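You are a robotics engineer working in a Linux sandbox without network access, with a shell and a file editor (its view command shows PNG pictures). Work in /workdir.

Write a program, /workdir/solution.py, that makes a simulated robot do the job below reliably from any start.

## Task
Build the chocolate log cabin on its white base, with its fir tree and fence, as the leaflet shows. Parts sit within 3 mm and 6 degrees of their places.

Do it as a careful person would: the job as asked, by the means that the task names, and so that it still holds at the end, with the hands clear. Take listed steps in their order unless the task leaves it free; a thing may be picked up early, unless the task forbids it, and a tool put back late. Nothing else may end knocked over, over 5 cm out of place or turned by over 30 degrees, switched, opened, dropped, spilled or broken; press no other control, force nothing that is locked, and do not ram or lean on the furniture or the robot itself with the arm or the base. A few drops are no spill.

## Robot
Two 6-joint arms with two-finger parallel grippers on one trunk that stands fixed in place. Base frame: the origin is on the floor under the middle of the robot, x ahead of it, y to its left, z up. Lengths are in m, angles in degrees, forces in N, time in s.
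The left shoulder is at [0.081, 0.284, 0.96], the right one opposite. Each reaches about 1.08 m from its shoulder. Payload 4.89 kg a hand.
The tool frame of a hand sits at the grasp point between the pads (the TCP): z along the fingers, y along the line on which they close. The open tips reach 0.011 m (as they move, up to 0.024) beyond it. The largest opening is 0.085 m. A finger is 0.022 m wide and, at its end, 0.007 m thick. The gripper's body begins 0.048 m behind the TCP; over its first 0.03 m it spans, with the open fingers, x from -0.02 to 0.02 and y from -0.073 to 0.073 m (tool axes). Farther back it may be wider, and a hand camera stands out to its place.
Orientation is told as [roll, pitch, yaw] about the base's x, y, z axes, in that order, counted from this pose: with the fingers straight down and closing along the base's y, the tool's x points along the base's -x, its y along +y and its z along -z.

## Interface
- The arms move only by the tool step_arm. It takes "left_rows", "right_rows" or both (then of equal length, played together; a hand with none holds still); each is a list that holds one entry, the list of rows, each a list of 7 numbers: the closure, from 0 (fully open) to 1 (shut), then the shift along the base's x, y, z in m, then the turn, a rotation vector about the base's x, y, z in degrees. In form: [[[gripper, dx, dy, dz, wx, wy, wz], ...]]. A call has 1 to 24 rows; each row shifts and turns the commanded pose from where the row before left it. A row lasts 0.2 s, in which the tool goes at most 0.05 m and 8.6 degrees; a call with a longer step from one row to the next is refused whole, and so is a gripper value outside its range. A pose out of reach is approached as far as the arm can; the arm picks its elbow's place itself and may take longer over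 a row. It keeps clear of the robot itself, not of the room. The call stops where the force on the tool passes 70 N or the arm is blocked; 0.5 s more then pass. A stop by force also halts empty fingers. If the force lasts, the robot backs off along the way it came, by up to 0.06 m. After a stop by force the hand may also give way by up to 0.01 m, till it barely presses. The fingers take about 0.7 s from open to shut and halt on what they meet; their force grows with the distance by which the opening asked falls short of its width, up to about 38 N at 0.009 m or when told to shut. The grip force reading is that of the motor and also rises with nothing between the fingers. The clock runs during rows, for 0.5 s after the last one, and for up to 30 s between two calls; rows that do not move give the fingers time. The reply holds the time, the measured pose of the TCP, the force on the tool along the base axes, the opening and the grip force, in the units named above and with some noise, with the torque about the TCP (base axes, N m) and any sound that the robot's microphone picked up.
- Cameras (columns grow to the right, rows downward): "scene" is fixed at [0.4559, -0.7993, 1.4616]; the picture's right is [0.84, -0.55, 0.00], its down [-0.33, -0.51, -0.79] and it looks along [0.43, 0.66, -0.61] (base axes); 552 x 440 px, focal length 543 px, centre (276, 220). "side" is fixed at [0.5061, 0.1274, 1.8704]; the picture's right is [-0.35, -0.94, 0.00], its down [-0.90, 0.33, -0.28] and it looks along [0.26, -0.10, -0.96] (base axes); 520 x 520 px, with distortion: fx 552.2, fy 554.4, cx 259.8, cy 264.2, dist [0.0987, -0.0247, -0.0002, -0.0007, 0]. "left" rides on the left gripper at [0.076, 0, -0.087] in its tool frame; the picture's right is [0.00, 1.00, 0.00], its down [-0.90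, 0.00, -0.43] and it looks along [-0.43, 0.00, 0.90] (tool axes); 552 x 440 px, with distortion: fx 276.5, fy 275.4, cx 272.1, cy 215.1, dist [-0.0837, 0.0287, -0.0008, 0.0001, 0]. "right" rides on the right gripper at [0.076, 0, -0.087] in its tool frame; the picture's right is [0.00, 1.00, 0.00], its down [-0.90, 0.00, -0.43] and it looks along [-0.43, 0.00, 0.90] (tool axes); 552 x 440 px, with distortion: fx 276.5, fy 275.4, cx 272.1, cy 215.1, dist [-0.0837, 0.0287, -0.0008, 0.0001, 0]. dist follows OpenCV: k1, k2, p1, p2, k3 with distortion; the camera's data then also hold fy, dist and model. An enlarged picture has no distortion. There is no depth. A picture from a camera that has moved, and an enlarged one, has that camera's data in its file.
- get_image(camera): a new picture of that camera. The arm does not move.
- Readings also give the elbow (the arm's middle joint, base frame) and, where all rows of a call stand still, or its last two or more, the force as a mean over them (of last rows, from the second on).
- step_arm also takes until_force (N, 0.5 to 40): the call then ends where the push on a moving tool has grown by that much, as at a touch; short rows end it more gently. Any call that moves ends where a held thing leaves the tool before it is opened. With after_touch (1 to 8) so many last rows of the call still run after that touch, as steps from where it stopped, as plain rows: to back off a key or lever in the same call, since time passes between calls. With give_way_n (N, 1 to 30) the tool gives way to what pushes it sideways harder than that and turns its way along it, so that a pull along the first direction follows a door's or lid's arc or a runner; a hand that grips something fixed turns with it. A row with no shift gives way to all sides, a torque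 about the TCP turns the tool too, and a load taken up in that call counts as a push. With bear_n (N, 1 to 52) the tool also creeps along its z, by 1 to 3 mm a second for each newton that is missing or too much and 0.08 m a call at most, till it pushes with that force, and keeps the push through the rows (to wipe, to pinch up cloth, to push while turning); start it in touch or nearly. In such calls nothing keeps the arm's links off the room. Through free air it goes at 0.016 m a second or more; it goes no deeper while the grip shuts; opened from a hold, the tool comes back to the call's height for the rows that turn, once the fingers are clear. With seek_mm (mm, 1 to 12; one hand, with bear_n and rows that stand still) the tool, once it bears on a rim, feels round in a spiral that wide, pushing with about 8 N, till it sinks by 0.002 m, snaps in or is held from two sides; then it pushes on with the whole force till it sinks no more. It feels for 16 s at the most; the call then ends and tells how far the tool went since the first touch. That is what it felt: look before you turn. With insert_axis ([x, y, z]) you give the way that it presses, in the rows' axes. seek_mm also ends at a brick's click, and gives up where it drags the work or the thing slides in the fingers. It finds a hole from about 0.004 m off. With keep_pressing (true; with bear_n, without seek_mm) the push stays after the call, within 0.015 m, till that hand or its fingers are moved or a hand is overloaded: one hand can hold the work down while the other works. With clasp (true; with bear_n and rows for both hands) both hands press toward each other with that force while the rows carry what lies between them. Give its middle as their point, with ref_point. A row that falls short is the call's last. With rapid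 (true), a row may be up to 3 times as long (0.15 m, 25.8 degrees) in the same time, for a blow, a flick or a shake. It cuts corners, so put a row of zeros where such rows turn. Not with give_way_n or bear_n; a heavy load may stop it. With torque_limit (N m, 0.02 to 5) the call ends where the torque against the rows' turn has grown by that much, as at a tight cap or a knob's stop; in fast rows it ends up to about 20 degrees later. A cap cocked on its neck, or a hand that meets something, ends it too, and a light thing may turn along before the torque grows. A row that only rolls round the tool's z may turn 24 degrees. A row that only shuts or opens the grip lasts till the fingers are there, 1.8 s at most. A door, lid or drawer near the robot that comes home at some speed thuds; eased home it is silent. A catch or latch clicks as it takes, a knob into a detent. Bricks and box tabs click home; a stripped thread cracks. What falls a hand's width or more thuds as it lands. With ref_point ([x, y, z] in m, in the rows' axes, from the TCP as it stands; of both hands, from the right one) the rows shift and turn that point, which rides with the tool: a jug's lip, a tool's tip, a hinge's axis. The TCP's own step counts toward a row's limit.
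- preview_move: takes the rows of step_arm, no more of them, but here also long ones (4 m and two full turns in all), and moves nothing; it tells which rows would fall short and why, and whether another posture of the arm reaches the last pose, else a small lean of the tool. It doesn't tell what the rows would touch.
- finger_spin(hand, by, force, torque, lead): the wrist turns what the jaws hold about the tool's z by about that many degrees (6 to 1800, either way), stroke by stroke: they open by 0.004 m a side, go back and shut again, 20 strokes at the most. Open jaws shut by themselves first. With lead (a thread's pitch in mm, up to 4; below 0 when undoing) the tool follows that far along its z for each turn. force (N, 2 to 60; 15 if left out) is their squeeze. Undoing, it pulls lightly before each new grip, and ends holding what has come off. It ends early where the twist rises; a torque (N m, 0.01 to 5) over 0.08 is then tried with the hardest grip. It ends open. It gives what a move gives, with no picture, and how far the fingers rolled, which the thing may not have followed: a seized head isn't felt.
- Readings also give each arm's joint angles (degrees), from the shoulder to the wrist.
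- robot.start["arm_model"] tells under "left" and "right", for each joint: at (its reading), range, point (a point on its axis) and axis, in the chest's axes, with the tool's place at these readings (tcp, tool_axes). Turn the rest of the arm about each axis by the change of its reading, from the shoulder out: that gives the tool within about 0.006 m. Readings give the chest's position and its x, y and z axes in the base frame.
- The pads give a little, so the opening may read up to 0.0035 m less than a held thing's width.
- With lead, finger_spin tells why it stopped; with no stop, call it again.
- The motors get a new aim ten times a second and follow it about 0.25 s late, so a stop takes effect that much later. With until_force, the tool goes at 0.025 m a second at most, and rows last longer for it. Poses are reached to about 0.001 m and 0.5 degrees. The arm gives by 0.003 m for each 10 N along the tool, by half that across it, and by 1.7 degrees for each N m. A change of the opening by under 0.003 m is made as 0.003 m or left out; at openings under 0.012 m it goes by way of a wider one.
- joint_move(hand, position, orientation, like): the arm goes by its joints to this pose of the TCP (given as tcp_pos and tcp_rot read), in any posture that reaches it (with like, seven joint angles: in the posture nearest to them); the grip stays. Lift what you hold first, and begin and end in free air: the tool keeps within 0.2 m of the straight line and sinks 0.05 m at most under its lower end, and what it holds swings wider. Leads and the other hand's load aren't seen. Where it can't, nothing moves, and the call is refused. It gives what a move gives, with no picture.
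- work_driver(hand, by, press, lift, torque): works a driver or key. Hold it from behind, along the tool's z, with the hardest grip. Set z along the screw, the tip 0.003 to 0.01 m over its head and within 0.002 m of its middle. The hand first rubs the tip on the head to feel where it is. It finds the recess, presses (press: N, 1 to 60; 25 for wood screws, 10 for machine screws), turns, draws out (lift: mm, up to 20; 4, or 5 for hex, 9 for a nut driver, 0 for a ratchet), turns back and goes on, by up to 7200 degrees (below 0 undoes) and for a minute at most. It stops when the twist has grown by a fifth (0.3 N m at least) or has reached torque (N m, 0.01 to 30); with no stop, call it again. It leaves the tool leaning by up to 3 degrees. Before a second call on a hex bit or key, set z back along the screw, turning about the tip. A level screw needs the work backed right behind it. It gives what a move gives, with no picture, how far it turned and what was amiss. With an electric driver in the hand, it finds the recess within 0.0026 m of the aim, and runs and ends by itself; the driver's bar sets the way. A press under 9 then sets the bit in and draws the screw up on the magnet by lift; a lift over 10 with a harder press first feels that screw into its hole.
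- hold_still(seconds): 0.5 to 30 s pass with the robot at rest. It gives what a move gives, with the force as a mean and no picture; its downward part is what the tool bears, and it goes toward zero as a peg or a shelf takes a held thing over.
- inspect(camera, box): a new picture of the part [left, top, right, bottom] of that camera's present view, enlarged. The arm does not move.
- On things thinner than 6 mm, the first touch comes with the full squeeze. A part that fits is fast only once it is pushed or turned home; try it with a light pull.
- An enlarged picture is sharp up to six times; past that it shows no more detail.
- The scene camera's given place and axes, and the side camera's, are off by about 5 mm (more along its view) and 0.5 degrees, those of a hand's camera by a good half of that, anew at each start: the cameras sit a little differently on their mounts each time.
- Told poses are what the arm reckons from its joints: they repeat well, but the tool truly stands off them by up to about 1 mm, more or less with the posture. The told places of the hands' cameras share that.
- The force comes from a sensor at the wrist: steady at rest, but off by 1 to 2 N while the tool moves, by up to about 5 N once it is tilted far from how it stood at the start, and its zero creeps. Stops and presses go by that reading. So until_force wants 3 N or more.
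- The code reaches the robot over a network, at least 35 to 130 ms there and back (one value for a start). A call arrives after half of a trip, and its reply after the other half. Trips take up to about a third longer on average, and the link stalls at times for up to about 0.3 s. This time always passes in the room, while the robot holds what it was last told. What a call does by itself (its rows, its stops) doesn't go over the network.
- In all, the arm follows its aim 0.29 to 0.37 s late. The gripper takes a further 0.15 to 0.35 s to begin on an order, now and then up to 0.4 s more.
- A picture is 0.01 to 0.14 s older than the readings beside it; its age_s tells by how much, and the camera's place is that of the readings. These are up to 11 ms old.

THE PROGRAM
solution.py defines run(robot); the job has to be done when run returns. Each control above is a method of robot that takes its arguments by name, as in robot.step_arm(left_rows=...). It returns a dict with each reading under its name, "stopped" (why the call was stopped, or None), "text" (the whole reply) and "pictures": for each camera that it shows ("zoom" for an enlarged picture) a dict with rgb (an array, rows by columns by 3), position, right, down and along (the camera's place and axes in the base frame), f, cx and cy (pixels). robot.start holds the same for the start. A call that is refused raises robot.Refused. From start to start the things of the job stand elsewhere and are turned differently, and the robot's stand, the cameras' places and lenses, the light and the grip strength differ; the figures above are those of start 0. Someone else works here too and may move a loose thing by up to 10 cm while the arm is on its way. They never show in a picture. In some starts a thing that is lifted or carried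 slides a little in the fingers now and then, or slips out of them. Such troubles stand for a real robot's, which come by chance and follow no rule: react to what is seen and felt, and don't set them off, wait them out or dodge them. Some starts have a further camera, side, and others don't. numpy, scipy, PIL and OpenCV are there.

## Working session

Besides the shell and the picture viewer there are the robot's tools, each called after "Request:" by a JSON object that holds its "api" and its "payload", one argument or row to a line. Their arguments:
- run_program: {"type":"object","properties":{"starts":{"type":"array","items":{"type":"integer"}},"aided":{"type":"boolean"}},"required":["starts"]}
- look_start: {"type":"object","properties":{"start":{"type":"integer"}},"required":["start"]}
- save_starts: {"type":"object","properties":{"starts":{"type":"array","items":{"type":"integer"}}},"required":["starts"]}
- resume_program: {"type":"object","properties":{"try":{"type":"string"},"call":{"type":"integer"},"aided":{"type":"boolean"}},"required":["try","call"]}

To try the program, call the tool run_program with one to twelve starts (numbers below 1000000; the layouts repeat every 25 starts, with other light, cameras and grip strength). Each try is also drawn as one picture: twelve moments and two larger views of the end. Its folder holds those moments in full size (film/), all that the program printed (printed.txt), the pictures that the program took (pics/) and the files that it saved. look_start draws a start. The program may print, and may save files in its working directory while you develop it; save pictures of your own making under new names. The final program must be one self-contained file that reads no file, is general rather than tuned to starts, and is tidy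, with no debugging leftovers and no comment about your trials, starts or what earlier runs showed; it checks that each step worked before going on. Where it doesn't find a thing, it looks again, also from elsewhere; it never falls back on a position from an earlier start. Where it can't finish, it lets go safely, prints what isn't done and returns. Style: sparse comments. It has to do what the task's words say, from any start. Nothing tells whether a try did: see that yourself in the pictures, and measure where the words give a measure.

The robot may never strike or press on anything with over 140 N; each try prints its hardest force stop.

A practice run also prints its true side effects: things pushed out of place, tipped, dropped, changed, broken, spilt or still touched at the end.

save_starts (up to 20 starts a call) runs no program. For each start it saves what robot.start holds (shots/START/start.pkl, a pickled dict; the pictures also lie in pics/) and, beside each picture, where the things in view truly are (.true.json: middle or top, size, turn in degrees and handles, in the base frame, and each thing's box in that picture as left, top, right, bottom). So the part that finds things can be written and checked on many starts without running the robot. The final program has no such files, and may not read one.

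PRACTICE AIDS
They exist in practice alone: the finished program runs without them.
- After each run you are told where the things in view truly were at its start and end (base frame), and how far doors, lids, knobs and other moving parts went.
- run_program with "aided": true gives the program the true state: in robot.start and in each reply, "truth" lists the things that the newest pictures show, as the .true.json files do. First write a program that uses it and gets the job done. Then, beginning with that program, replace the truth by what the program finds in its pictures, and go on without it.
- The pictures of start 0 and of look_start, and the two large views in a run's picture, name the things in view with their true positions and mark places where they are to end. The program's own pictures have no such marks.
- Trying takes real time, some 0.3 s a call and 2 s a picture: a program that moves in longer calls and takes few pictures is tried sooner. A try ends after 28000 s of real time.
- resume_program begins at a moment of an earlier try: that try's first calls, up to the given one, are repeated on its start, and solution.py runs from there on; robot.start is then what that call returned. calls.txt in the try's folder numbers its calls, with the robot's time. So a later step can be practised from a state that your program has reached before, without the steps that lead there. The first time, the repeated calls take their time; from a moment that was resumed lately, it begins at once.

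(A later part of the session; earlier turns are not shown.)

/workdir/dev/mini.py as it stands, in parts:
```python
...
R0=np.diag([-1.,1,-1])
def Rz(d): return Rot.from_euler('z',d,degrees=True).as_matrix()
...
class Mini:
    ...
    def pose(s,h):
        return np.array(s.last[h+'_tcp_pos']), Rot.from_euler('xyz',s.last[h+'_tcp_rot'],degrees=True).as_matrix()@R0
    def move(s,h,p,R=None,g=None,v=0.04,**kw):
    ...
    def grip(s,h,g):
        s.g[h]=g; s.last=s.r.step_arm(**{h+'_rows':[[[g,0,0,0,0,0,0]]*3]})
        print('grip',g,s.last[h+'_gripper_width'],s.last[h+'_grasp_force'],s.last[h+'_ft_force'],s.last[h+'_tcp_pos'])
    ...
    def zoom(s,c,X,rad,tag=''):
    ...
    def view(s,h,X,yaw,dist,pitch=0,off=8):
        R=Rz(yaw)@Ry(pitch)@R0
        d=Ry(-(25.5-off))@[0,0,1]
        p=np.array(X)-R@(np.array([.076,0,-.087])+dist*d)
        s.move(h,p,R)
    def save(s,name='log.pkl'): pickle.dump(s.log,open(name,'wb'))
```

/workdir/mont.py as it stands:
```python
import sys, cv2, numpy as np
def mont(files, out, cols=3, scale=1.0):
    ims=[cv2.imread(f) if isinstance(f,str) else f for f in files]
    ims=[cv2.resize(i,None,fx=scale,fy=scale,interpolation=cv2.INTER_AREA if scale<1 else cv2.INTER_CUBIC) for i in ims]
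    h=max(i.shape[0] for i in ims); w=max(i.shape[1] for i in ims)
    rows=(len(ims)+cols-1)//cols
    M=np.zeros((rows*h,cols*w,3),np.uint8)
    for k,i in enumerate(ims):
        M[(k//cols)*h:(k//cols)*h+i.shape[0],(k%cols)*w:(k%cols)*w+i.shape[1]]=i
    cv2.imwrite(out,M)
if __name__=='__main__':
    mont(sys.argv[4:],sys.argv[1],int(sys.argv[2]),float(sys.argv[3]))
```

View /workdir/tmp/m.png

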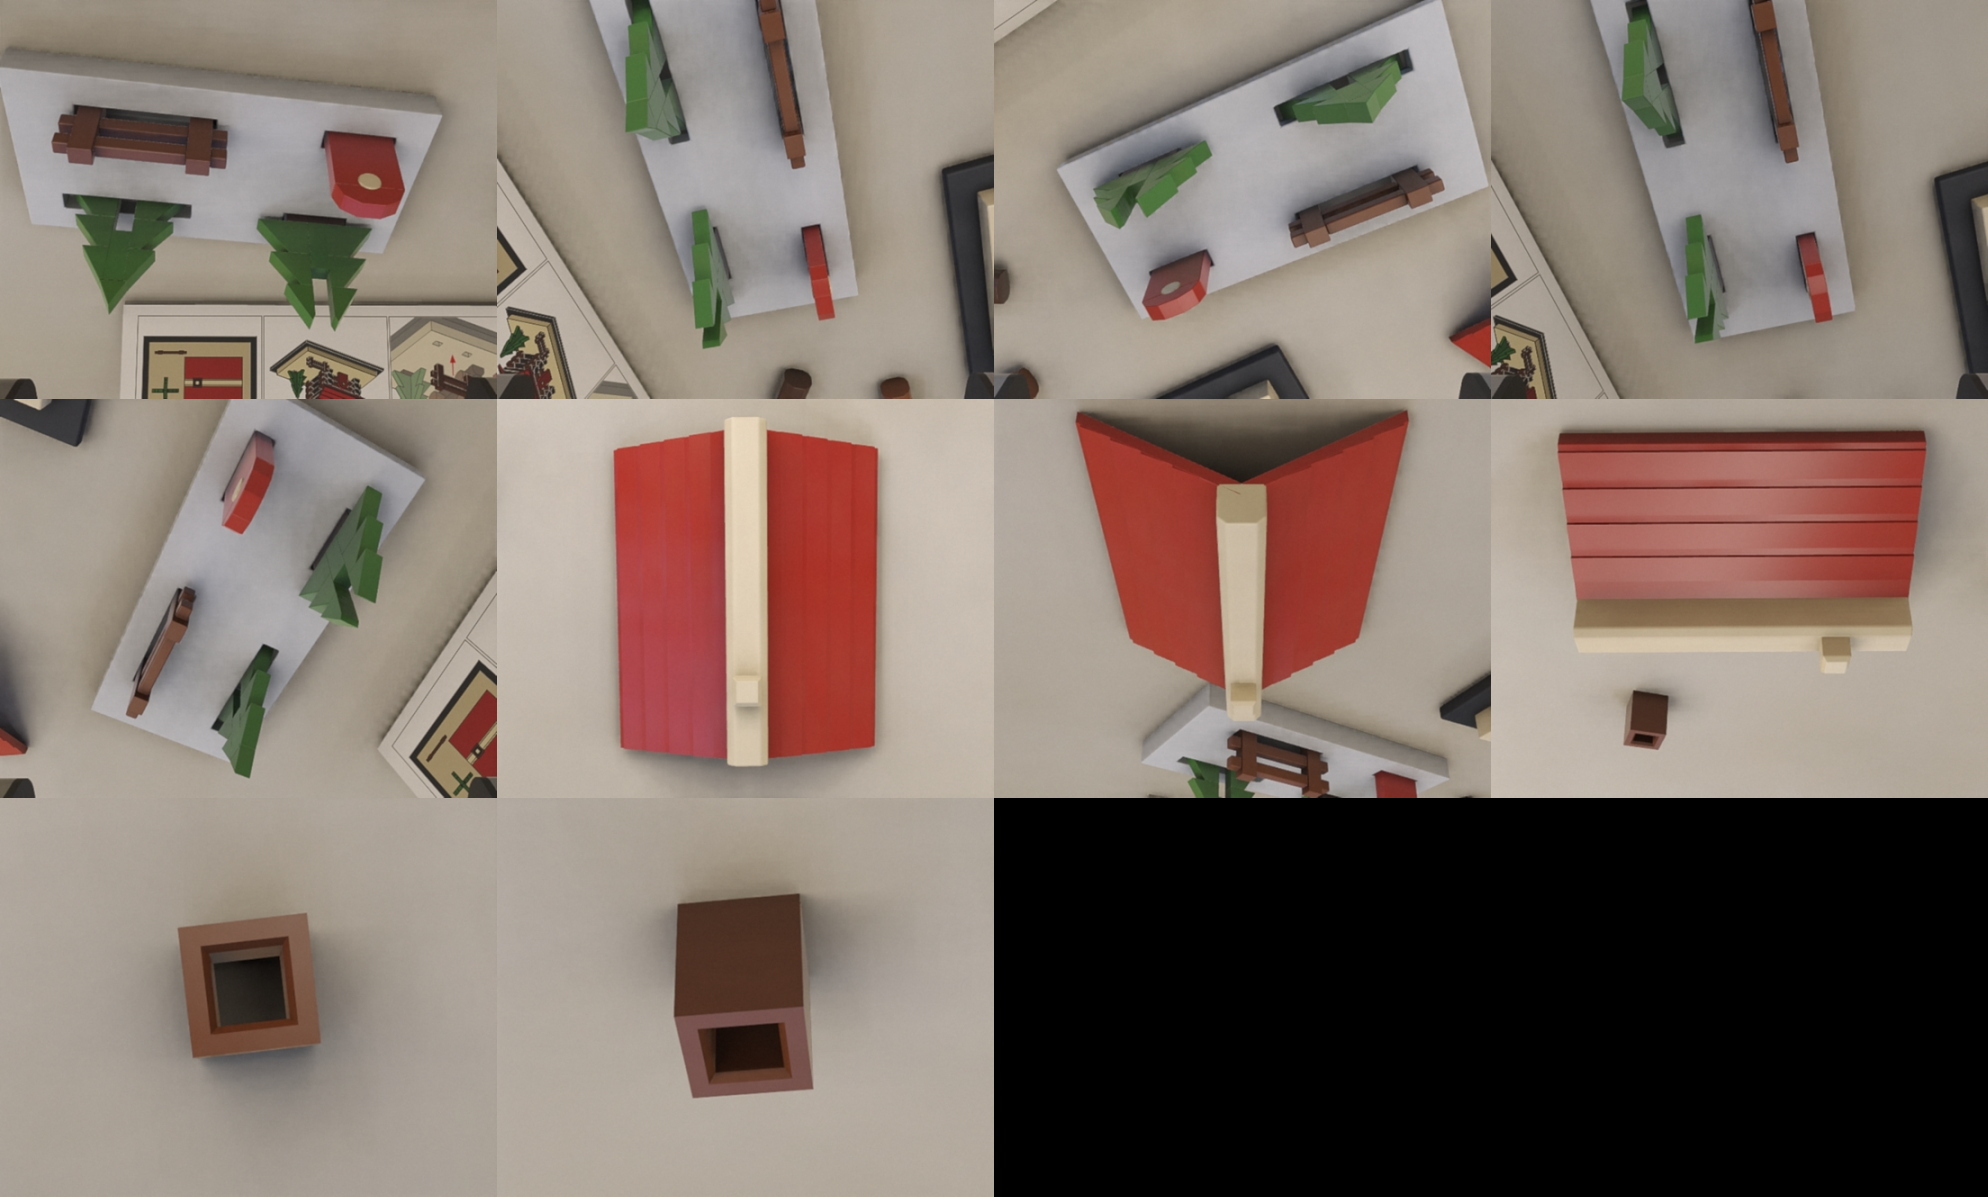

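```bash
cd /workdir; cat > t2.py <<'E'
import pickle,numpy as np
from scipy.spatial.transform import Rotation as Rot
np.set_printoptions(precision=2,suppress=True,linewidth=200)
L=pickle.load(open('runs/004_start7/log.pkl','rb'))
A0=np.array([[0,1,0],[-.9025,0,-.4308],[-.4308,0,.9025]])
for P in L:
    p,R=P['right_pose']; A=np.array([P['right'],P['down'],P['along']])
    print(P['tag'],R.T@(P['position']-p)*1000,Rot.from_matrix((A@R).T@A0).as_rotvec(degrees=True),'| world',(P['position']-p-R@[.076,0,-.087])*1000,P['position']*1000,P['along']*1000)
for s in range(8):
    d=pickle.load(open(f'shots/{s}/start.pkl','rb'))
    print([((d['pictures'][h]['position']-d[h+'_tcp_pos'])*1000,d['pictures'][h]['cx']) for h in('left','right')])
E
python3 t2.py
```

```text
base [ 76.95   0.08 -87.07] [-0.01 -0.01 -0.01] | world [-0.95  0.08  0.07] [ 649.7 -162.8 1026.9] [ 429.4   -0.7 -903.1]
base [ 77.08   0.32 -87.4 ] [ 0.08  0.05 -0.08] | world [-0.82 -0.77  0.4 ] [ 693.3 -236.4 1027.2] [ 214.9  372.4 -902.8]
base [ 76.98  -0.27 -87.  ] [-0.02  0.1  -0.09] | world [ 0.83 -0.58  0.  ] [ 789.4 -228.1 1027.1] [-277.9  327.2 -903.2]
base [ 76.83   0.01 -87.13] [ 0.07  0.1  -0.08] | world [-0.43 -0.71  0.13] [ 692.6 -236.4 1026.8] [ 215.8  372.8 -902.4]
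base [ 76.98   0.12 -87.33] [ 0.    0.02 -0.07] | world [-0.55  0.82  0.33] [ 679.2  -98.9 1027. ] [ 279.8 -329.1 -901.9]
base [ 76.98   0.13 -87.3 ] [ 0.01 -0.   -0.07] | world [0.6  0.78 0.3 ] [ 778.   -89.1 1027.5] [-215.1 -373.3 -902.5]
base [ 76.6    0.33 -87.37] [ 0.08  0.01 -0.04] | world [-0.44  0.32  0.55] [ 745.3 -163.9 1009.9] [  95.9    0.9 -995.4]
basez [ 76.6    0.23 -87.37] [ 0.08  0.01 -0.05] | world [-0.44  0.22  0.55] [ 745.3 -164.  1009.9] [  96.     0.9 -995.4]
basez [ 76.7    0.33 -87.34] [ 0.08  0.   -0.04] | world [-0.54  0.32  0.55] [ 745.2 -163.9 1009.9] [  96.1    0.8 -995.4]
basez [ 76.7    0.33 -87.34] [ 0.09 -0.   -0.03] | world [-0.54  0.32  0.55] [ 745.2 -163.9 1009.9] [  96.2    0.6 -995.4]
basez [ 76.7    0.33 -87.34] [ 0.08 -0.   -0.02] | world [-0.54  0.32  0.55] [ 745.2 -163.9 1009.9] [  96.2    0.6 -995.4]
basez [ 76.7    0.43 -87.33] [ 0.08 -0.   -0.01] | world [-0.54  0.42  0.55] [ 745.2 -163.8 1009.9] [  96.2    0.6 -995.4]
basez [ 76.7    0.43 -87.33] [ 0.08 -0.   -0.01] | world [-0.54  0.42  0.55] [ 745.2 -163.8 1009.9] [  96.2    0.6 -995.4]
rack [ 77.36   0.35 -87.41] [ 0.09 -0.04 -0.08] | world [-1.14  0.35  0.85] [ 802.7 -219.3 1024.2] [  96.9    0.8 -995.3]
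rack [ 76.83  -0.07 -87.32] [ 0.    0.04 -0.05] | world [-0.89 -0.07 -0.06] [ 721.2 -328.1  979.5] [ 773.6   -2.4 -633.6]
rack [ 76.75   0.11 -87.35] [ 0.02  0.1  -0.01] | world [-0.37 -0.71  0.22] [ 866.  -451.9 1020.8] [ 195.   545.7 -815. ]
rack [ 76.73  -0.01 -87.43] [-0.05  0.13 -0.04] | world [ 0.63 -0.36  0.44] [ 983.8 -372.6 1040.1] [-366.9  215.9 -904.9]
rack [ 76.98   0.27 -87.47] [ 0.01  0.03 -0.03] | world [-0.59 -0.82  0.47] [ 881.3 -408.8 1040.9] [ 148.8  402.1 -903.4]
rack [ 76.73   0.17 -87.37] [ 0.04  0.02 -0.03] | world [-0.11  0.8   0.23] [ 865.8 -206.3 1022.5] [ 202.5 -547.1 -812.1]
roof [ 77.28  -0.19 -87.44] [ 0.05  0.01 -0.08] | world [-0.88 -0.62  0.85] [ 746.9 -459.6 1073.3] [  86.5   41.7 -995.4]
roof [ 76.72   0.13 -87.42] [-0.01  0.1  -0.03] | world [-0.8  -0.23 -0.07] [ 519.  -563.9  954.8] [ 789.3  363.2 -495.2]
roof [ 76.98   0.25 -87.47] [ 0.01  0.05 -0.04] | world [-0.22  1.07 -0.18] [ 634.7 -247.8  954. ] [ 371.4 -788.7 -489.9]
chim [ 76.85  -0.03 -87.2 ] [ 0.03  0.01 -0.08] | world [-0.73 -0.02  0.48] [ 753.4 -612.8 1003.5] [  94.2   -1.7 -995.6]
chim [ 76.94   0.11 -87.27] [-0.07  0.06 -0.07] | world [-0.95  0.11 -0.23] [ 558.5 -612.9  921.9] [ 822.7    0.2 -568.5]
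[(array([-76.9,  -0.9,  85.3]), 272.1), (array([-76.8,   0. ,  87.5]), 272.1)]
[(array([-77. ,  -1.1,  85.2]), 272.1), (array([-76.9,  -0.1,  87.5]), 272.1)]
[(array([-76.7,  -0.9,  85.4]), 272.1), (array([-76.9,   0.4,  87.3]), 272.1)]
[(array([-76.8,  -0.9,  85.4]), 272.1), (array([-76.8,   0. ,  87.6]), 272.1)]
[(array([-76.8,  -0.7,  85.4]), 272.1), (array([-76.6,   0.1,  87.3]), 272.1)]
[(array([-76.7,  -1. ,  85.4]), 272.1), (array([-76.8,  -0.1,  87.4]), 272.1)]
[(array([-76.6,  -0.6,  85.6]), 272.1), (array([-77.2,   0. ,  87.4]), 272.1)]
[(array([-76.8,  -0.8,  85.4]), 272.1), (array([-76.7,  -0.1,  87.1]), 272.1)]
```

```bash
cd /workdir; mkdir -p src; cat > src/a_geom.py <<'E'
"""Builds the chocolate log cabin with its fir tree and fence."""
import itertools

import cv2
import numpy as np
from scipy.optimize import least_squares
from scipy.spatial import ConvexHull
from scipy.spatial.transform import Rotation

MM = 1e-3
DEG = np.pi / 180
HANDS = ("left", "right")
UP = np.array([0.0, 0.0, 1.0])


# ---------------------------------------------------------------- poses (4 x 4)

def shift(x=0.0, y=0.0, z=0.0):
    T = np.eye(4)
    T[:3, 3] = x, y, z
    return T


def turn(axis, degrees):
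    i, j = {"x": (1, 2), "y": (2, 0), "z": (0, 1)}[axis]
    c, s = np.cos(degrees * DEG), np.sin(degrees * DEG)
    T = np.eye(4)
    T[i, i], T[i, j], T[j, i], T[j, j] = c, -s, s, c
    return T


def frame(R, p):
    T = np.eye(4)
    T[:3, :3], T[:3, 3] = R, p
    return T


def inv(T):
    return frame(T[:3, :3].T, -T[:3, :3].T @ T[:3, 3])


def apply(T, points):
    return np.asarray(points) @ T[:3, :3].T + T[:3, 3]


def motion(v):
    return frame(Rotation.from_rotvec(v[3:]).as_matrix(), v[:3])


def twist(T):
    return np.r_[T[:3, 3], Rotation.from_matrix(T[:3, :3]).as_rotvec()]


def gap(A, B):
    """Distance and angle (degrees) between two poses."""
    v = twist(inv(A) @ B)
    return np.linalg.norm(v[:3]), np.linalg.norm(v[3:]) / DEG


def raised(T, height):
    return shift(z=height) @ T


def heading(v):
    return np.arctan2(v[1], v[0]) / DEG


def lean(T):
    return np.arccos(np.clip(abs(T[2, 2]), 0, 1)) / DEG


def wrap(degrees, period=360):
    return (degrees + period / 2) % period - period / 2


def unit(v):
    return v / np.maximum(np.linalg.norm(v, axis=-1, keepdims=True), 1e-12)


DOWN = turn("y", 180)


# ---------------------------------------------------------------- shapes

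class Shape:
    """A union of convex solids (given in mm) with sample points along its edges."""

    def __init__(self, solids, marks=(), step=2.5):
        self.solids = [np.array(s, float) * MM for s in solids]
        self.corners = np.vstack(self.solids)
        self.middle = (self.corners.min(0) + self.corners.max(0)) / 2
        self.radius = np.linalg.norm(self.corners - self.middle, axis=1).max()
        hulls = [ConvexHull(s) for s in self.solids]
        faces = [np.unique(h.equations.round(7), axis=0) for h in hulls]
        most = max(len(f) for f in faces)
        self.planes = np.array([np.resize(f, (most, 4)) for f in faces], np.float32)
        edges = []
        for h in hulls:
            for i, around in enumerate(h.neighbors):
                for k, j in enumerate(around):
                    if i < j and h.equations[i, :3] @ h.equations[j, :3] < 0.97:
                        edges.append(h.points[np.delete(h.simplices[i], k)])
        points, along = self.sample(edges, step * MM)
        keep = self.creased(points, along)
        self.points, self.along = points[keep], along[keep]
        if len(marks):
            points, along = self.sample(np.array(marks) * MM, step * MM)
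            self.points, self.along = np.vstack([self.points, points]), np.vstack([self.along, along])

    @staticmethod
    def sample(edges, step):
        points, along = [], []
        for a, b in edges:
            length = np.linalg.norm(b - a)
            if length > 2 * MM:
                n = max(1, round(length / step))
                points += [a + (b - a) * (k + 0.5) / n for k in range(n)]
                along += [(b - a) / length] * n
        return np.array(points), np.array(along)

    def creased(self, points, along):
        """False where an edge is only a seam between two solids."""
        u = unit(np.cross(along, [0.31, 0.57, 0.76]))
        v = np.cross(along, u)
        inside = np.mean([self.distance(points + 0.2 * MM * (np.cos(a) * u + np.sin(a) * v)) < 1e-6
                          for a in np.arange(0, 360, 10) * DEG], axis=0)
        return (abs(inside - 0.5) > 0.04) & (inside < 0.9)

    def distance(self, points):
        """A lower bound of the distance to the shape, negative inside."""
        d = self.planes[..., :3] @ np.asarray(points, np.float32).T + self.planes[..., 3:]
        return d.max(1).min(0)

    def hides(self, eye, points, grow=-0.05 * MM):
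        normals, offsets = self.planes[..., :3], self.planes[..., 3:] - np.float32(grow)
        here = normals @ points.T.astype(np.float32) + offsets
        there = normals @ eye[:, None].astype(np.float32) + offsets
        t = here / np.where(here == there, np.float32(1e-12), here - there)
        enter = np.where(here > 0, np.where(there > 0, 2, t), 0).max(1)
        leave = np.where(there > 0, t, 1).min(1)
        return (enter < leave).any(0)


def box(x, y, z):
    return list(itertools.product(x, y, z))


def span(middle, width):
    return middle - width / 2, middle + width / 2


def plate(outline, thickness):
    return [(x, y, z) for x, z in outline for y in span(0, thickness)]


def bar(section, ends):
    return [(x, y, z) for y, z in section for x in ends]


def mirrored(half):
    return list(half) + [(-a, b) for a, b in half]


def loop(points):
    return list(zip(points, points[1:] + points[:1]))


def rim(x, y, z):
    return loop([(x[0], y[0], z), (x[1], y[0], z), (x[1], y[1], z), (x[0], y[1], z)])


E
cat > src/c_vision.py <<'E'
# ---------------------------------------------------------------- pictures

class View:
    """A picture without distortion and the pose of the camera that took it."""

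    def __init__(self, picture, mount=np.eye(4), blockers=()):
        self.rgb = np.asarray(picture["rgb"], np.uint8)
        self.smooth = cv2.GaussianBlur(self.rgb.astype(np.float32), (0, 0), 0.8)
        self.told = camera_pose(picture)
        self.pose = self.told @ mount
        self.focal = np.array([picture["f"], picture.get("fy", picture["f"])])
        self.centre = np.array([picture["cx"], picture["cy"]]) - 0.5
        self.size = np.array(self.rgb.shape[1::-1])
        self.blockers = list(blockers)

    @property
    def eye(self):
        return self.pose[:3, 3]

    def project(self, points):
        q = apply(inv(self.pose), points)
        return q[..., :2] / np.maximum(q[..., 2:], 1e-3) * self.focal + self.centre

    def on_level(self, pixels, z):
        xy = (np.asarray(pixels, float) - self.centre) / self.focal
        rays = np.concatenate([xy, np.ones_like(xy[..., :1])], -1) @ self.pose[:3, :3].T
        return self.eye + rays * (z - self.eye[2]) / np.minimum(rays[..., 2:], -1e-3)

    def shows(self, points, others=(), margin=3):
        pixels = self.project(points)
        seen = ((pixels > margin) & (pixels < self.size - 1 - margin)).all(1)
        for grow, things in ((0.8 * MM, self.blockers), (-0.3 * MM, others)):
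            for shape, T in things:
                if seen.any():
                    back = inv(T)
                    seen[seen] = ~shape.hides(apply(back, self.eye), apply(back, points[seen]), grow)
        return seen

    def colours(self, pixels):
        flat = pixels.reshape(len(pixels), -1, 2).astype(np.float32)
        found = cv2.remap(self.smooth, flat[..., 0], flat[..., 1], cv2.INTER_LINEAR,
                          borderMode=cv2.BORDER_REPLICATE)
        return found.reshape(*pixels.shape[:-1], 3)

    def silhouette(self, shape, T):
        mask = np.zeros(self.rgb.shape[:2], np.uint8)
        for solid in shape.solids:
            pixels = np.clip(self.project(apply(T, solid)), -4000, 4000)
            cv2.fillConvexPoly(mask, cv2.convexHull((pixels * 8).round().astype(np.int32)), 1, shift=3)
        return mask


def camera_pose(picture):
    axes = np.column_stack([picture[k] for k in ("right", "down", "along")])
    return frame(Rotation.from_matrix(axes).as_matrix(), picture["position"])


class Edges:
    """The steps of colour found in a view across the visible edges of a shape."""

    def __init__(self, view, shape, T, reach, others=()):
        self.view = view
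        seen = ~shape.hides(apply(inv(T), view.eye), shape.points)
        seen[seen] = view.shows(apply(T, shape.points[seen]), others)
        points, along = shape.points[seen], shape.along[seen]
        pixels = view.project(apply(T, points))
        scale = view.focal[0] / apply(inv(view.pose) @ T, points)[:, 2]
        tangent = view.project(apply(T, points + MM * along)) - pixels
        keep = np.linalg.norm(tangent, axis=1) > 0.2 * MM * scale
        self.points, self.pixels, self.scale = points[keep], pixels[keep], scale[keep]
        self.count = len(self.points)
        if not self.count:
            return
        tangent = unit(tangent[keep])
        self.normal = tangent[:, ::-1] * [1, -1]
        n = int(np.clip(reach * np.median(self.scale), 3, 70)) + 2
        offsets = np.arange(-n, n + 1)
        line = self.pixels[:, None] + offsets[:, None] * self.normal[:, None]
        profile = np.mean([view.colours(line + k * tangent[:, None]) for k in (-1.5, 0, 1.5)], axis=0)
        slope = np.linalg.norm(profile[:, 2:] - profile[:, :-2], axis=2)
        before, peak, after = slope[:, :-2], slope[:, 1:-1], slope[:, 2:]
        wide = cv2.blur(slope, (9, 1))[:, 1:-1]
        strength = np.where((peak > before) & (peak >= after), np.maximum(peak - 0.7 * wide - 1.0, 0), 0)
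        place = offsets[2:-2] + 0.5 * (after - before) / np.maximum(2 * peak - before - after, 1e-3)
        best = np.argsort(-strength, axis=1)[:, :5]
        self.place = np.take_along_axis(place, best, 1)
        strength = np.take_along_axis(strength, best, 1)
        self.strength = strength / (strength + 8)

    def match(self, T, blur):
        """Per sample: the way to its edge in pixels, the trust in that, and the tolerance used."""
        moved = ((self.view.project(apply(T, self.points)) - self.pixels) * self.normal).sum(1)
        miss = self.place - moved[:, None]
        sigma = np.maximum(blur * self.scale, 0.7)
        like = self.strength * np.exp(-0.5 * np.minimum((miss / sigma[:, None]) ** 2, 60))
        share = like ** 2 / ((like ** 2).sum(1, keepdims=True) + 1e-12)
        return (share * miss).sum(1), like.max(1), sigma

    def jacobian(self, T):
        to_camera = inv(self.view.pose) @ T
        q = apply(to_camera, self.points)
        n = self.normal * self.view.focal / q[:, 2:]
        g = np.column_stack([n, -(n * q[:, :2]).sum(1) / q[:, 2]]) @ to_camera[:3, :3]
        return np.hstack([g, np.cross(self.points, g)])


class Fit:
    """The pose near a guess at which the edges of a shape lie on those of the views.

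    `slack` holds the expected errors of the guess in the shape's axes (3 in mm, 3 in degrees).
    """

    def __init__(self, views, shape, guess, slack, reach=4 * MM, others=(), start=None):
        prior = np.diag(1 / (np.array(slack) * np.repeat([MM, DEG], 3)) ** 2)
        self.pose = guess if start is None else start
        self.score, self.count, self.info = 0.0, 0, prior
        while True:
            found = [e for e in (Edges(v, shape, self.pose, reach, others) for v in views) if e.count]
            if not found:
                return
            for blur in reach * np.array([0.5, 0.5, 0.35, 0.25, 0.18]):
                info, pull = prior.copy(), -prior @ twist(inv(guess) @ self.pose)
                for edges in found:
                    miss, trust, sigma = edges.match(self.pose, blur)
                    J = edges.jacobian(self.pose)
                    weighted = J.T * (0.3 * trust / sigma ** 2)
                    info += weighted @ J
                    pull += weighted @ miss
                self.pose = self.pose @ motion(np.linalg.solve(info, pull))
            if reach < 0.7 * MM:
                break
            reach /= 2
        trust = np.concatenate([e.match(self.pose, 0.25 * MM)[1] for e in found])
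        self.score, self.count, self.info = trust.mean(), len(trust), info


E
cat > dev/util.py <<'E'
import pickle,sys,glob
sys.path.insert(0,'/workdir')
for _f in sorted(glob.glob('/workdir/src/*.py')): exec(compile(open(_f).read(),_f,'exec'))
from mont import mont
np.set_printoptions(precision=2,suppress=True,linewidth=200)
def overlay(view,things,k=1,others=()):
    im=cv2.resize(view.rgb[...,::-1].copy(),None,fx=k,fy=k,interpolation=cv2.INTER_CUBIC)
    for shape,T in things:
        e=Edges(view,shape,T,1e-3,others)
        if not e.count: continue
        t=e.match(T,.25e-3)[1]
        for p,w in zip(e.pixels,t):
            cv2.circle(im,tuple((((p+.5)*k-.5)*8).round().astype(int)),8,(0,255,0) if w>.25 else (255,0,255),-1,cv2.LINE_AA,3)
    return im
def ortho(view,T,xr,yr,res=8,grid=5,gain=1):
    "plane z=0 of T; x right, y up; mm"
    xs=np.arange(xr[0],xr[1],1/res); ys=np.arange(yr[1],yr[0],-1/res)
    X,Y=np.meshgrid(xs,ys); P=apply(T,np.stack([X,Y,0*X],-1)*MM); uv=view.project(P).astype(np.float32)
    im=cv2.remap(view.rgb[...,::-1].copy(),uv[...,0],uv[...,1],cv2.INTER_CUBIC)
    im=(255*(im/255.)**(1/gain)).astype(np.uint8)
    if grid:
        for x in range(int(np.ceil(xr[0]/grid))*grid,int(xr[1]),grid):
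            for y in range(int(np.ceil(yr[0]/grid))*grid,int(yr[1]),grid):
                cv2.drawMarker(im,(round((x-xr[0])*res),round((yr[1]-y)*res)),(255,255,0),cv2.MARKER_CROSS,7 if x%(2*grid)==0 and y%(2*grid)==0 else 2)
            if x%(2*grid)==0: cv2.putText(im,str(x),(round((x-xr[0])*res)-10,12),0,.4,(255,0,0))
        for y in range(int(np.ceil(yr[0]/grid/2))*grid*2,int(yr[1]),2*grid): cv2.putText(im,str(y),(0,round((yr[1]-y)*res)+4),0,.4,(255,0,0))
    return im
E
cat > t3.py <<'E'
from dev.util import *
L=pickle.load(open('runs/004_start7/log.pkl','rb'))
V=[View(p) for p in L if p['tag']=='base' and 'dist' not in p]
B=shift(.735,-.163,.74)@turn('z',-93)
mont([ortho(V[i],B@shift(z=.021),(-140,140),(-100,100),3,10) for i in (0,2)],'tmp/m.png',2)
E
python3 t3.py
```

```text
(no output)
```

View /workdir/tmp/m.png

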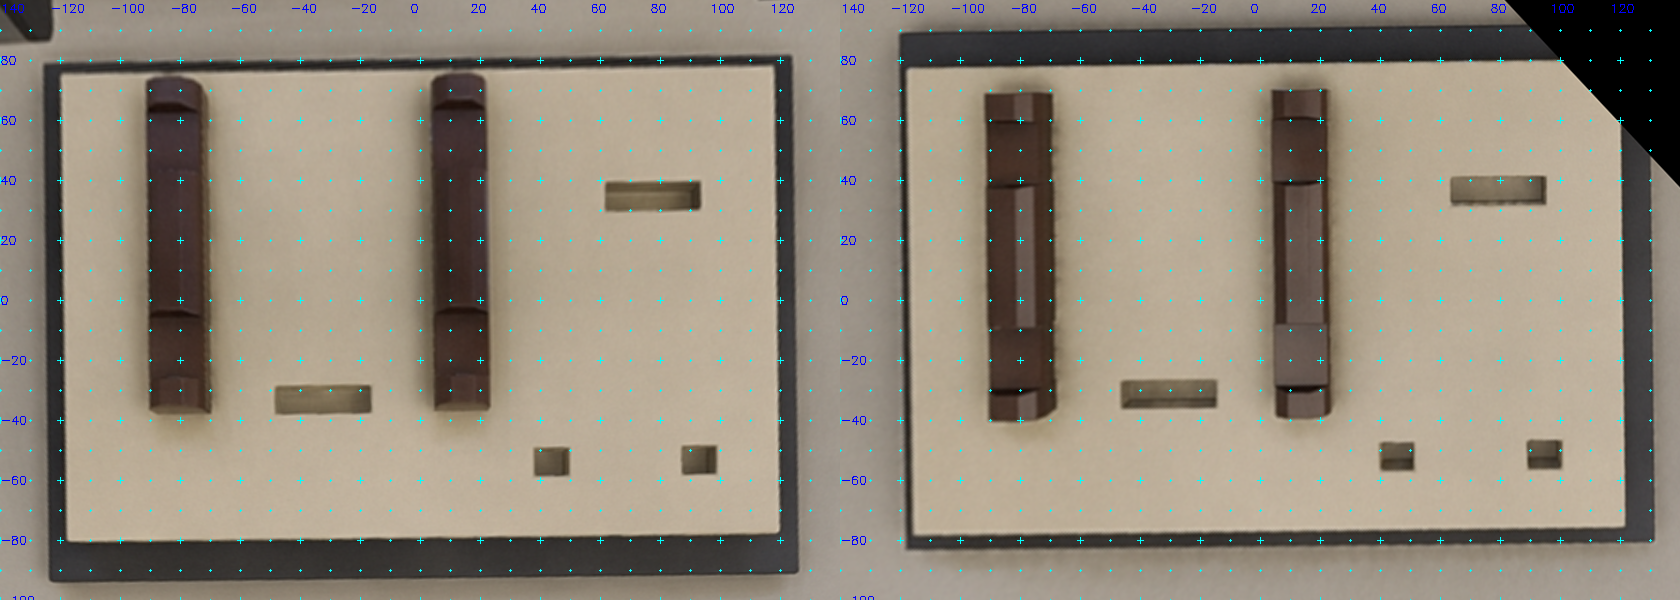

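```bash
cd /workdir; cat >> dev/util.py <<'E'
from scipy.spatial import cKDTree
def parfit(build,par,views,poses,fixed=(),reaches=(3,3,2,2,1.2,1.2,.8,.6,.6,.6),slack=(20,20,20,20,20,20),psig=2.,shared=False,verbose=True):
    par=dict(par); names=[k for k in par if k not in fixed]; poses=list(poses); g0=list(poses); p0=dict(par)
    prior=np.diag(1/(np.array(slack)*np.repeat([MM,DEG],3))**2)
    for reach in reaches:
        S=build(**par); D=[]
        for k in names:
            S2=build(**{**par,k:par[k]+.01}); d,i=cKDTree(S2.points).query(S.points)
            D.append(np.where(d[:,None]<5e-5,(S2.points[i]-S.points)/.01,0))
        D=np.array(D); tree=cKDTree(S.points); n=len(names); N=n+6*(1 if shared else len(views))
        H=np.zeros((N,N)); b=np.zeros(N); H[:n,:n]=np.eye(n)/psig**2; b[:n]=[-(par[k]-p0[k])/psig**2 for k in names]; sc=[]
        for vi,(v,T) in enumerate(zip(views,poses)):
            o=n+(0 if shared else 6*vi)
            if not shared or vi==0: H[o:o+6,o:o+6]+=prior; b[o:o+6]-=prior@twist(inv(g0[vi])@T)
            e=Edges(v,S,T,reach*MM)
            if not e.count: continue
            miss,tr,sg=e.match(T,reach*MM*.4); Jp=e.jacobian(T); idx=tree.query(e.points)[1]
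            J=np.zeros((e.count,N)); J[:,o:o+6]=Jp; J[:,:n]=(D[:,idx]*Jp[None,:,:3]).sum(2).T
            W=J.T*(tr/sg**2); H+=W@J; b+=W@miss; sc.append(tr.mean())
        x=np.linalg.solve(H,b)
        for i,k in enumerate(names): par[k]+=x[i]
        for vi in range(len(views)):
            o=n+(0 if shared else 6*vi); poses[vi]=poses[vi]@motion(x[o:o+6])
    sd=np.sqrt(np.diag(np.linalg.inv(H)))
    if verbose: print(', '.join(f'{k}={par[k]:.2f}({sd[i]:.2f})' for i,k in enumerate(names)),'score',np.round(sc,2))
    return par,poses
def octagon(w=18,f=7.46,h=None,cut=None):
    h=h or w
    return mirrored([(f/2,h/2),(w/2,h/2-(w-f)/2),(w/2,-h/2+(w-f)/2),(f/2,-h/2)])
def logsolids(L,c,nw,nd,w=18,f=7.46,ch=0):
    a=w/2; k=f/2; z=a-nd
    y=a-(z-k) if z>k else a
    core=mirrored([(y,z),(a,min(k,z)),(a,-min(k,z)),(y,-z)])
    o=octagon(w,f)
    return [bar(core,span(0,L)),bar(o,(-L/2,-c-nw/2)),bar(o,(-c+nw/2,c-nw/2)),bar(o,(c+nw/2,L/2))]
def placed(solids,T):
    return [apply(T,np.array(s)*MM)/MM for s in solids]
E
cat > t3.py <<'E'
from dev.util import *
L=pickle.load(open('runs/004_start7/log.pkl','rb'))
V=[View(p) for p in L if p['tag'][:4]=='base' and 'dist' not in p]
B=shift(.735,-.163,.74)@turn('z',-92.4)
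def build(bx,by,bh,wx,wy,wh,sx1,sx2,sy,sz,sl,c,nw,nd,w,f,dx,dy,dl,dw,tx,ty,tl,tw,fx1,fx2,fy,fl,fw):
    s=[box(span(0,bx),span(0,by),(0,bh)),box(span(0,wx),span(0,wy),(1,wh))]
    for x in (sx1,sx2): s+=placed(logsolids(sl,c,nw,nd,w,f),shift(x*MM,sy*MM,sz*MM)@turn('z',90))
    return Shape(s,rim(span(dx,dl),span(dy,dw),wh)+rim(span(tx,tl),span(ty,tw),wh)+rim(span(fx1,fl),span(fy,fw),wh)+rim(span(fx2,fl),span(fy,fw),wh))
par=dict(bx=260,by=180,bh=8,wx=238,wy=158,wh=21,sx1=-78,sx2=14,sy=16,sz=30,sl=103,c=33,nw=20,nd=4.5,w=18,f=7.46,dx=-32,dy=-32,dl=32,dw=9.5,tx=78,ty=35,tl=32,tw=9.5,fx1=44.5,fx2=94,fy=-53,fl=11.5,fw=9.5)
import time;t=time.time();S=build(**par);print(len(S.points),time.time()-t)
P=[Fit([v],S,B,(3,3,3,.5,.5,1)).pose for v in V];print(time.time()-t)
par,P=parfit(build,par,V,P,fixed=('bx','bh'),slack=(3,3,3,.5,.5,1))
for T in P: print(twist(inv(B)@T)/np.repeat([MM,DEG],3))
S=build(**par)
mont([overlay(V[i],[(S,P[i])],1.5) for i in (2,7)],'tmp/m.png',2)
E
python3 t3.py
```

```text
2260 0.025884628295898438
0.2660858631134033
by=179.90(0.04), wx=232.25(0.08), wy=152.32(0.06), wh=24.51(0.08), sx1=-77.10(0.05), sx2=12.86(0.03), sy=16.01(0.03), sz=29.42(0.12), sl=102.08(0.07), c=32.13(0.03), nw=20.91(0.05), nd=5.69(0.08), w=17.77(0.03), f=6.92(0.05), dx=-32.05(0.06), dy=-30.99(0.04), dl=31.51(0.10), dw=9.52(0.05), tx=76.05(0.06), ty=34.07(0.04), tl=31.33(0.11), tw=9.49(0.06), fx1=42.03(0.06), fx2=90.13(0.06), fy=-52.13(0.04), fl=11.48(0.07), fw=9.43(0.06) score [0.74 0.68 0.74 0.69 0.76 0.75 0.85 0.78 0.77 0.75 0.73 0.66]
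[ 0.11 -2.98  2.52  0.03  0.12  0.08]
[ 3.24 -1.87  2.67 -0.05 -0.02  0.09]
[3.35 2.27 2.54 0.2  0.01 0.05]
[ 3.01 -1.69  2.4  -0.04 -0.01  0.07]
[-2.34 -1.65  2.72  0.01 -0.02  0.09]
[-2.32  2.36  2.75  0.33  0.08  0.09]
[ 0.58 -2.53  2.81  0.22 -0.04  0.15]
[ 0.18 -1.89  4.75  0.99  0.14  0.03]
[-0.17 -2.58  2.38  0.06  0.52 -0.01]
[ 0.49 -2.12  2.83  0.05  0.02  0.03]
[ 0.35 -2.44  4.03 -0.29 -0.18  0.  ]
[ 0.32 -2.35  3.9  -0.29  0.33  0.12]
```

View /workdir/tmp/m.png

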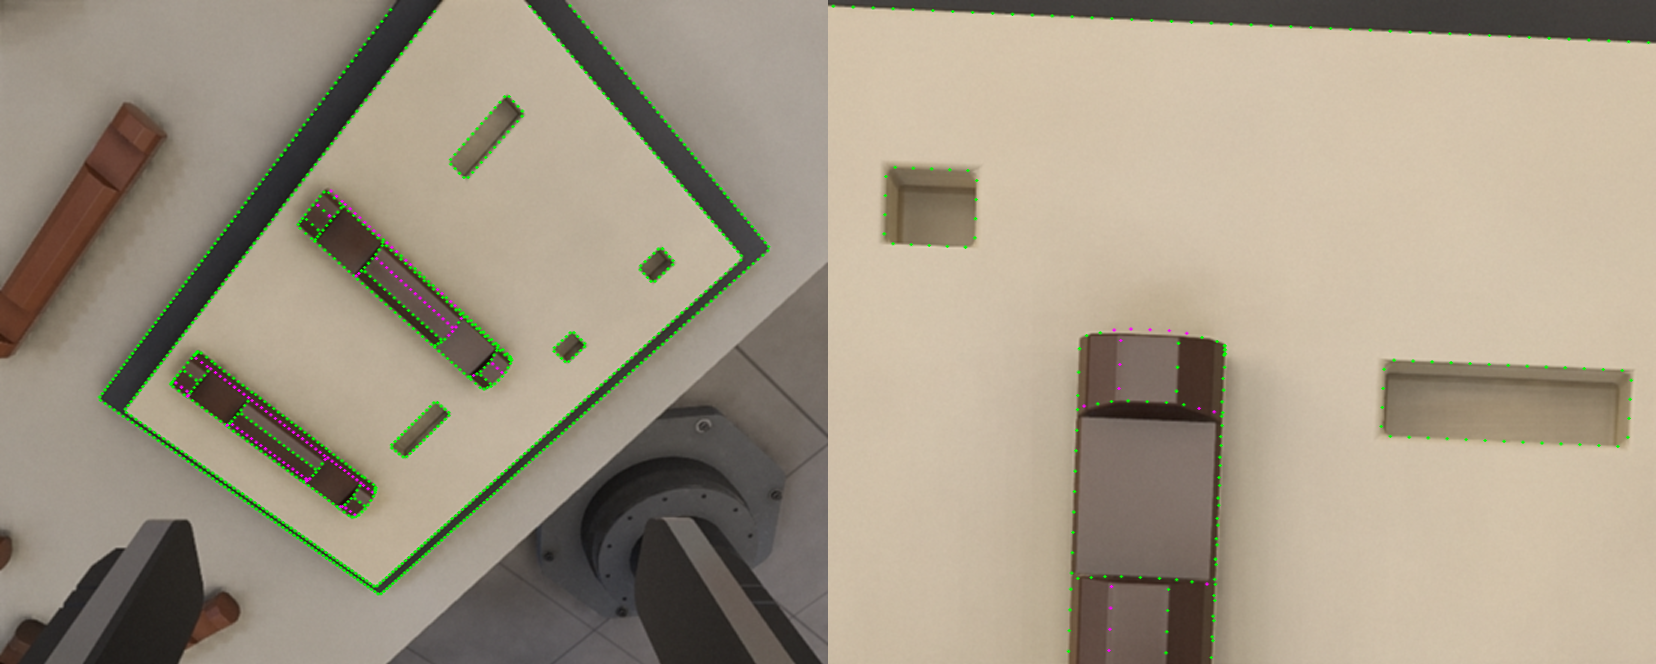

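```bash
cd /workdir; cat >> dev/util.py <<'E'
SIX=np.repeat([MM,DEG],3)
def base0():
    s=[box(span(0,260),span(0,180),(0,8)),box(span(0,232),span(0,152),(1,24))]
    for x in (-77,13): s+=placed(logsolids(102.4,32,20.8,5),shift(x*MM,16*MM,30*MM)@turn('z',90))
    return Shape(s,rim(span(-32,31.6),span(-31,9.6),24)+rim(span(76,31.6),span(34,9.6),24)+rim(span(42,11.6),span(-52,9.6),24)+rim(span(90,11.6),span(-52,9.6),24))
def handeye(views,fits,B,verbose=True):
    obs=[]
    for v,f in zip(views,fits):
        C=np.linalg.inv(f.info)+np.diag((np.array([.3,.3,.3,.05,.05,.05])*SIX)**2)
        obs.append((v.told,inv(v.pose)@f.pose,np.linalg.cholesky(np.linalg.inv(C)).T))
    def res(x,raw=False):
        X=motion(x[:6]*SIX); Bx=B@motion(x[6:]*SIX)
        if raw: return np.array([twist(inv(Bx)@t@X@o)/SIX for t,o,W in obs])
        return np.concatenate([W@twist(inv(Bx)@t@X@o) for t,o,W in obs]+[x[:6]/[3,3,3,.4,.4,.4],x[6:]/[30,30,1,.05,.05,10]])
    r=least_squares(res,np.zeros(12)); x=r.x
    if verbose: print('mount',x[:6],'base',x[6:],'sd',np.sqrt(np.diag(np.linalg.inv(r.jac.T@r.jac)))); print(res(x,True))
    return motion(x[:6]*SIX),B@motion(x[6:]*SIX)
E
cat > t3.py <<'E'
from dev.util import *
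L=pickle.load(open('runs/004_start7/log.pkl','rb'))
V=[View(p) for p in L if p['tag'][:4]=='base' and 'dist' not in p]
B=shift(.735,-.163,.74)@turn('z',-92.4)
S=base0()
F=[Fit([v],S,B,(5,5,5,1,1,1),6*MM) for v in V[:6]]+[Fit(V[6:],S,B,(5,5,5,1,1,1),6*MM)]
X,B=handeye(V[:7],F,B)
pickle.dump((X,B),open('tmp/x7.pkl','wb'))
V=[View(p,X) for p in L if p['tag']=='rack']
D=shift(.891,-.279,.74)@turn('z',-97)
mont([ortho(V[i],D@shift(z=.018),(-40,160),(-40,90),4,5) for i in (1,2,3,5)],'tmp/m.png',2)
E
python3 t3.py
```

```text
mount [-0.37  2.77  3.64  0.12 -0.01 -0.12] base [ 0.51  0.33  0.6  -0.02  0.02  0.18] sd [0.27 0.34 0.63 0.03 0.07 0.16 0.12 0.13 0.68 0.03 0.03 0.18]
[[-0.03  0.17 -0.1  -0.01 -0.02 -0.01]
 [ 0.11 -0.1  -0.03 -0.06  0.11  0.03]
 [ 0.06 -0.03 -0.18  0.25  0.08 -0.06]
 [-0.12  0.09 -0.3  -0.06  0.13  0.01]
 [-0.04 -0.02  0.03 -0.03 -0.16  0.02]
 [-0.03 -0.05  0.12  0.24 -0.03  0.02]
 [ 0.06 -0.02  0.49 -0.16 -0.01 -0.02]]
```

View /workdir/tmp/m.png

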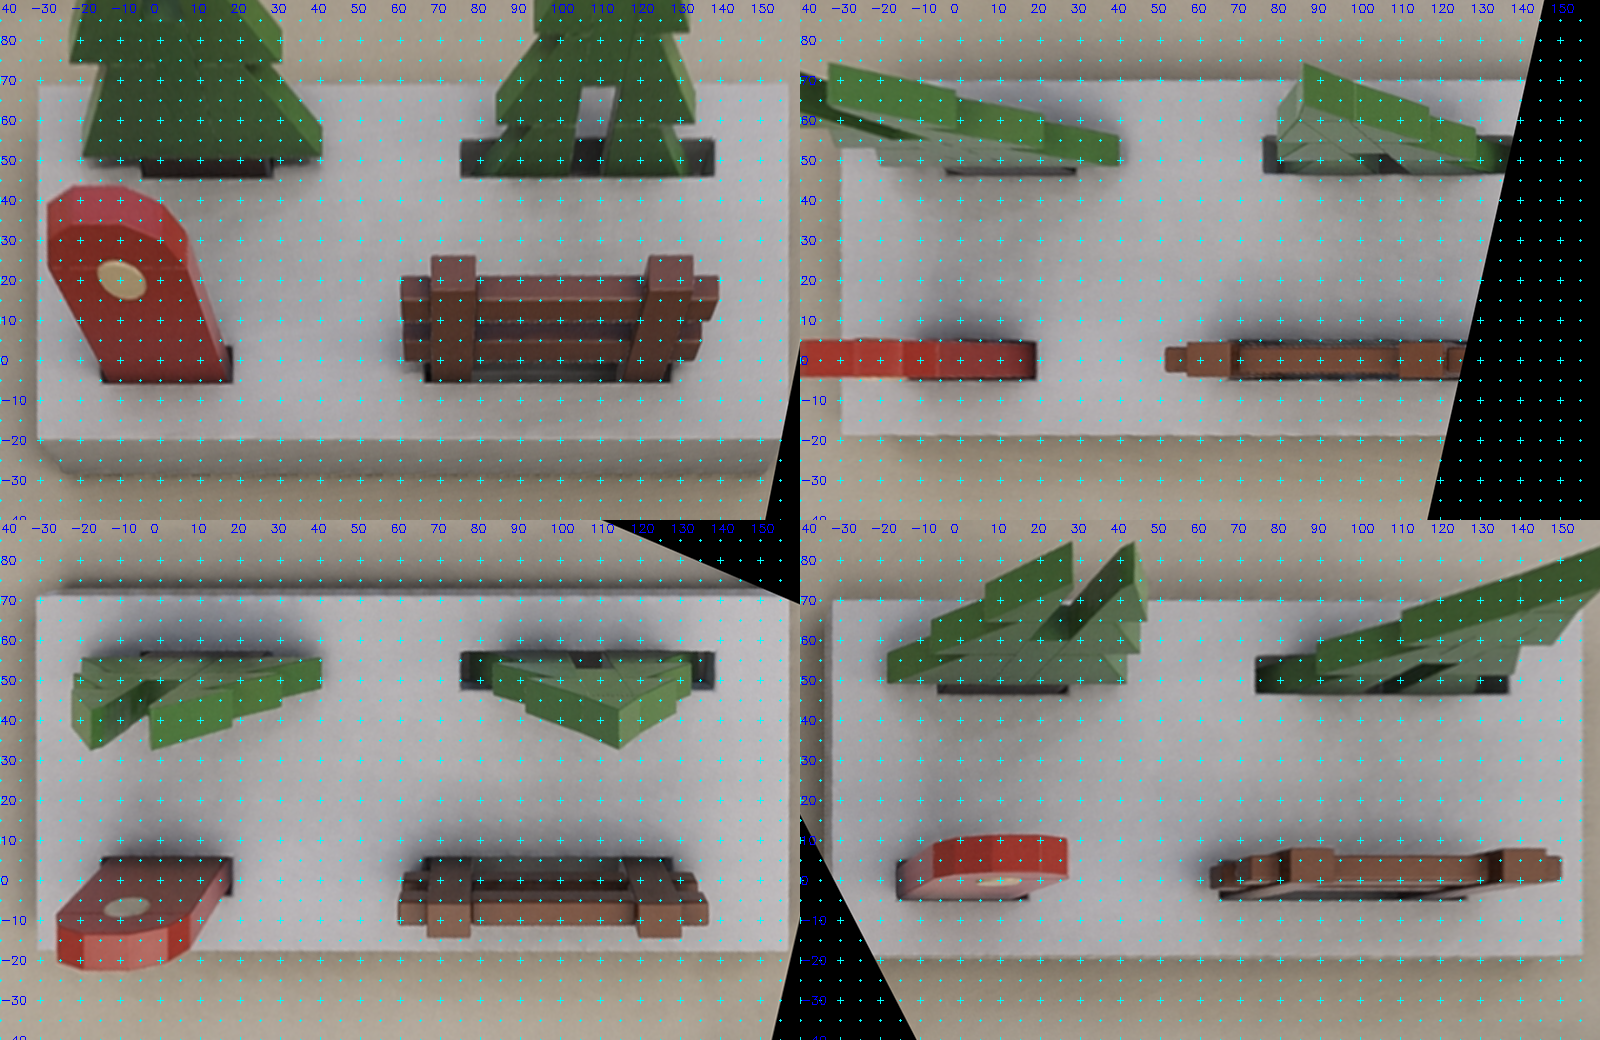

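```bash
cd /workdir; cat dev/mini.py - > solution.py <<'E'
def run(robot):
    m=Mini(robot)
    B=np.array([.735,-.163,.76])
    m.move('right',[.55,-.55,1.05])
    for yaw,pitch in ((-30,0),(50,0),(130,0),(40,-20),(-100,-20),(-40,-30)):
        m.view('left',B+[-.01,.01,0],yaw,.28,pitch)
        m.zoom('left',B,.14,'base')
    m.move('left',[.6,.4,1.0],R0)
    for yaw,pitch in ((30,0),(-50,0),(-130,0),(-40,-20),(100,-20),(40,-30)):
        m.view('right',B,yaw,.28,pitch)
        m.zoom('right',B,.14,'base')
    m.move('right',[.68,-.72,.95],R0); m.move('left',[.75,.5,.95],R0)
    for h in ('left','right'):
        for g in (0,.5,.79,.905):
            m.grip(h,g); p,R=m.pose(h)
            m.zoom(h,p+R@[0,0,.01],.045 if g==0 else .025,'fing')
        m.grip(h,.6)
    H=np.array([.65,-.15,.98])
    m.move('left',[.65,.3,1.0]); m.view('left',H,-90,.27,-64.5+8)
    def show(h,o,tag,rad,dz,yaws):
        for yaw in yaws:
            m.move(h,H+[0,0,dz],Rz(yaw)@R0); m.zoom(o,H,rad,tag)
    m.grip('left',0)
    for g in (0,.5,.79,.905):
        m.grip('right',g); show('right','left','grip%g'%g,.07,-.03,(90,))
    show('right','left','gripside',.13,-.06,(0,))
    def do(h,o,p,yaw,go,gc,tag,rad,dz,yaws=(0,50)):
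        R=Rz(yaw)@R0; p=np.array(p)
        m.move(h,[p[0],p[1],.95],R,g=go); m.move(h,p+[0,0,.03]);m.move(h,p,v=.01,until_force=6); m.grip(h,gc)
        m.move(h,p+[0,0,.03],v=.005); m.move(h,[p[0],p[1],.95])
        q,_=m.pose(h); m.zoom(h,q+R@[0,0,.025],.07,tag+'_own')
        show(h,o,tag,rad,dz,yaws)
        m.move(h,[p[0],p[1],.95],R); m.move(h,p+[0,0,.03]);m.move(h,p+[0,0,.02]); m.move(h,p,v=.005,until_force=6); m.grip(h,go); m.move(h,[p[0],p[1],.95])
    for tag,x,y,z,rad,dz in (('door',.5,0,.803,.045,.03),('fence',95,0,.795,.045,.03),('treeA',10.5,51,.825,.055,.04),('treeB',105,51,.82,.055,.04)):
        p=np.array([.891,-.279,z])+Rz(-97)@[x/1000,y/1000,0]
        do('right','left',p,83,.65,.95,tag,rad,dz)
    do('right','left',[.736,-.464,.805],25,.55,.87,'roof',.07,.035,(0,50,90))
    do('right','left',[.743,-.613,.775],6,.5,.8,'chim',.04,.02)
    m.grip('right',0)
    m.move('left',[.65,.3,1.0],R0)
    H=np.array([.65,.15,.98])
    m.move('right',[.65,-.3,1.0]); m.view('right',H,90,.27,-64.5+8)
    do('left','right',[.731,.095,.766],73,.55,.84,'long',.06,.02,(0,50,88))
    do('left','right',[.736,.292,.766],89,.55,.84,'short',.05,.02,(0,50))
    do('left','right',[.66,.329,.785],73,.55,.87,'gable',.05,.025,(0,50,88))
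    m.save()
E
sed -i "s/print('zoom'.*; return P/return P/" solution.py dev/mini.py
```

```text
(no output)
```

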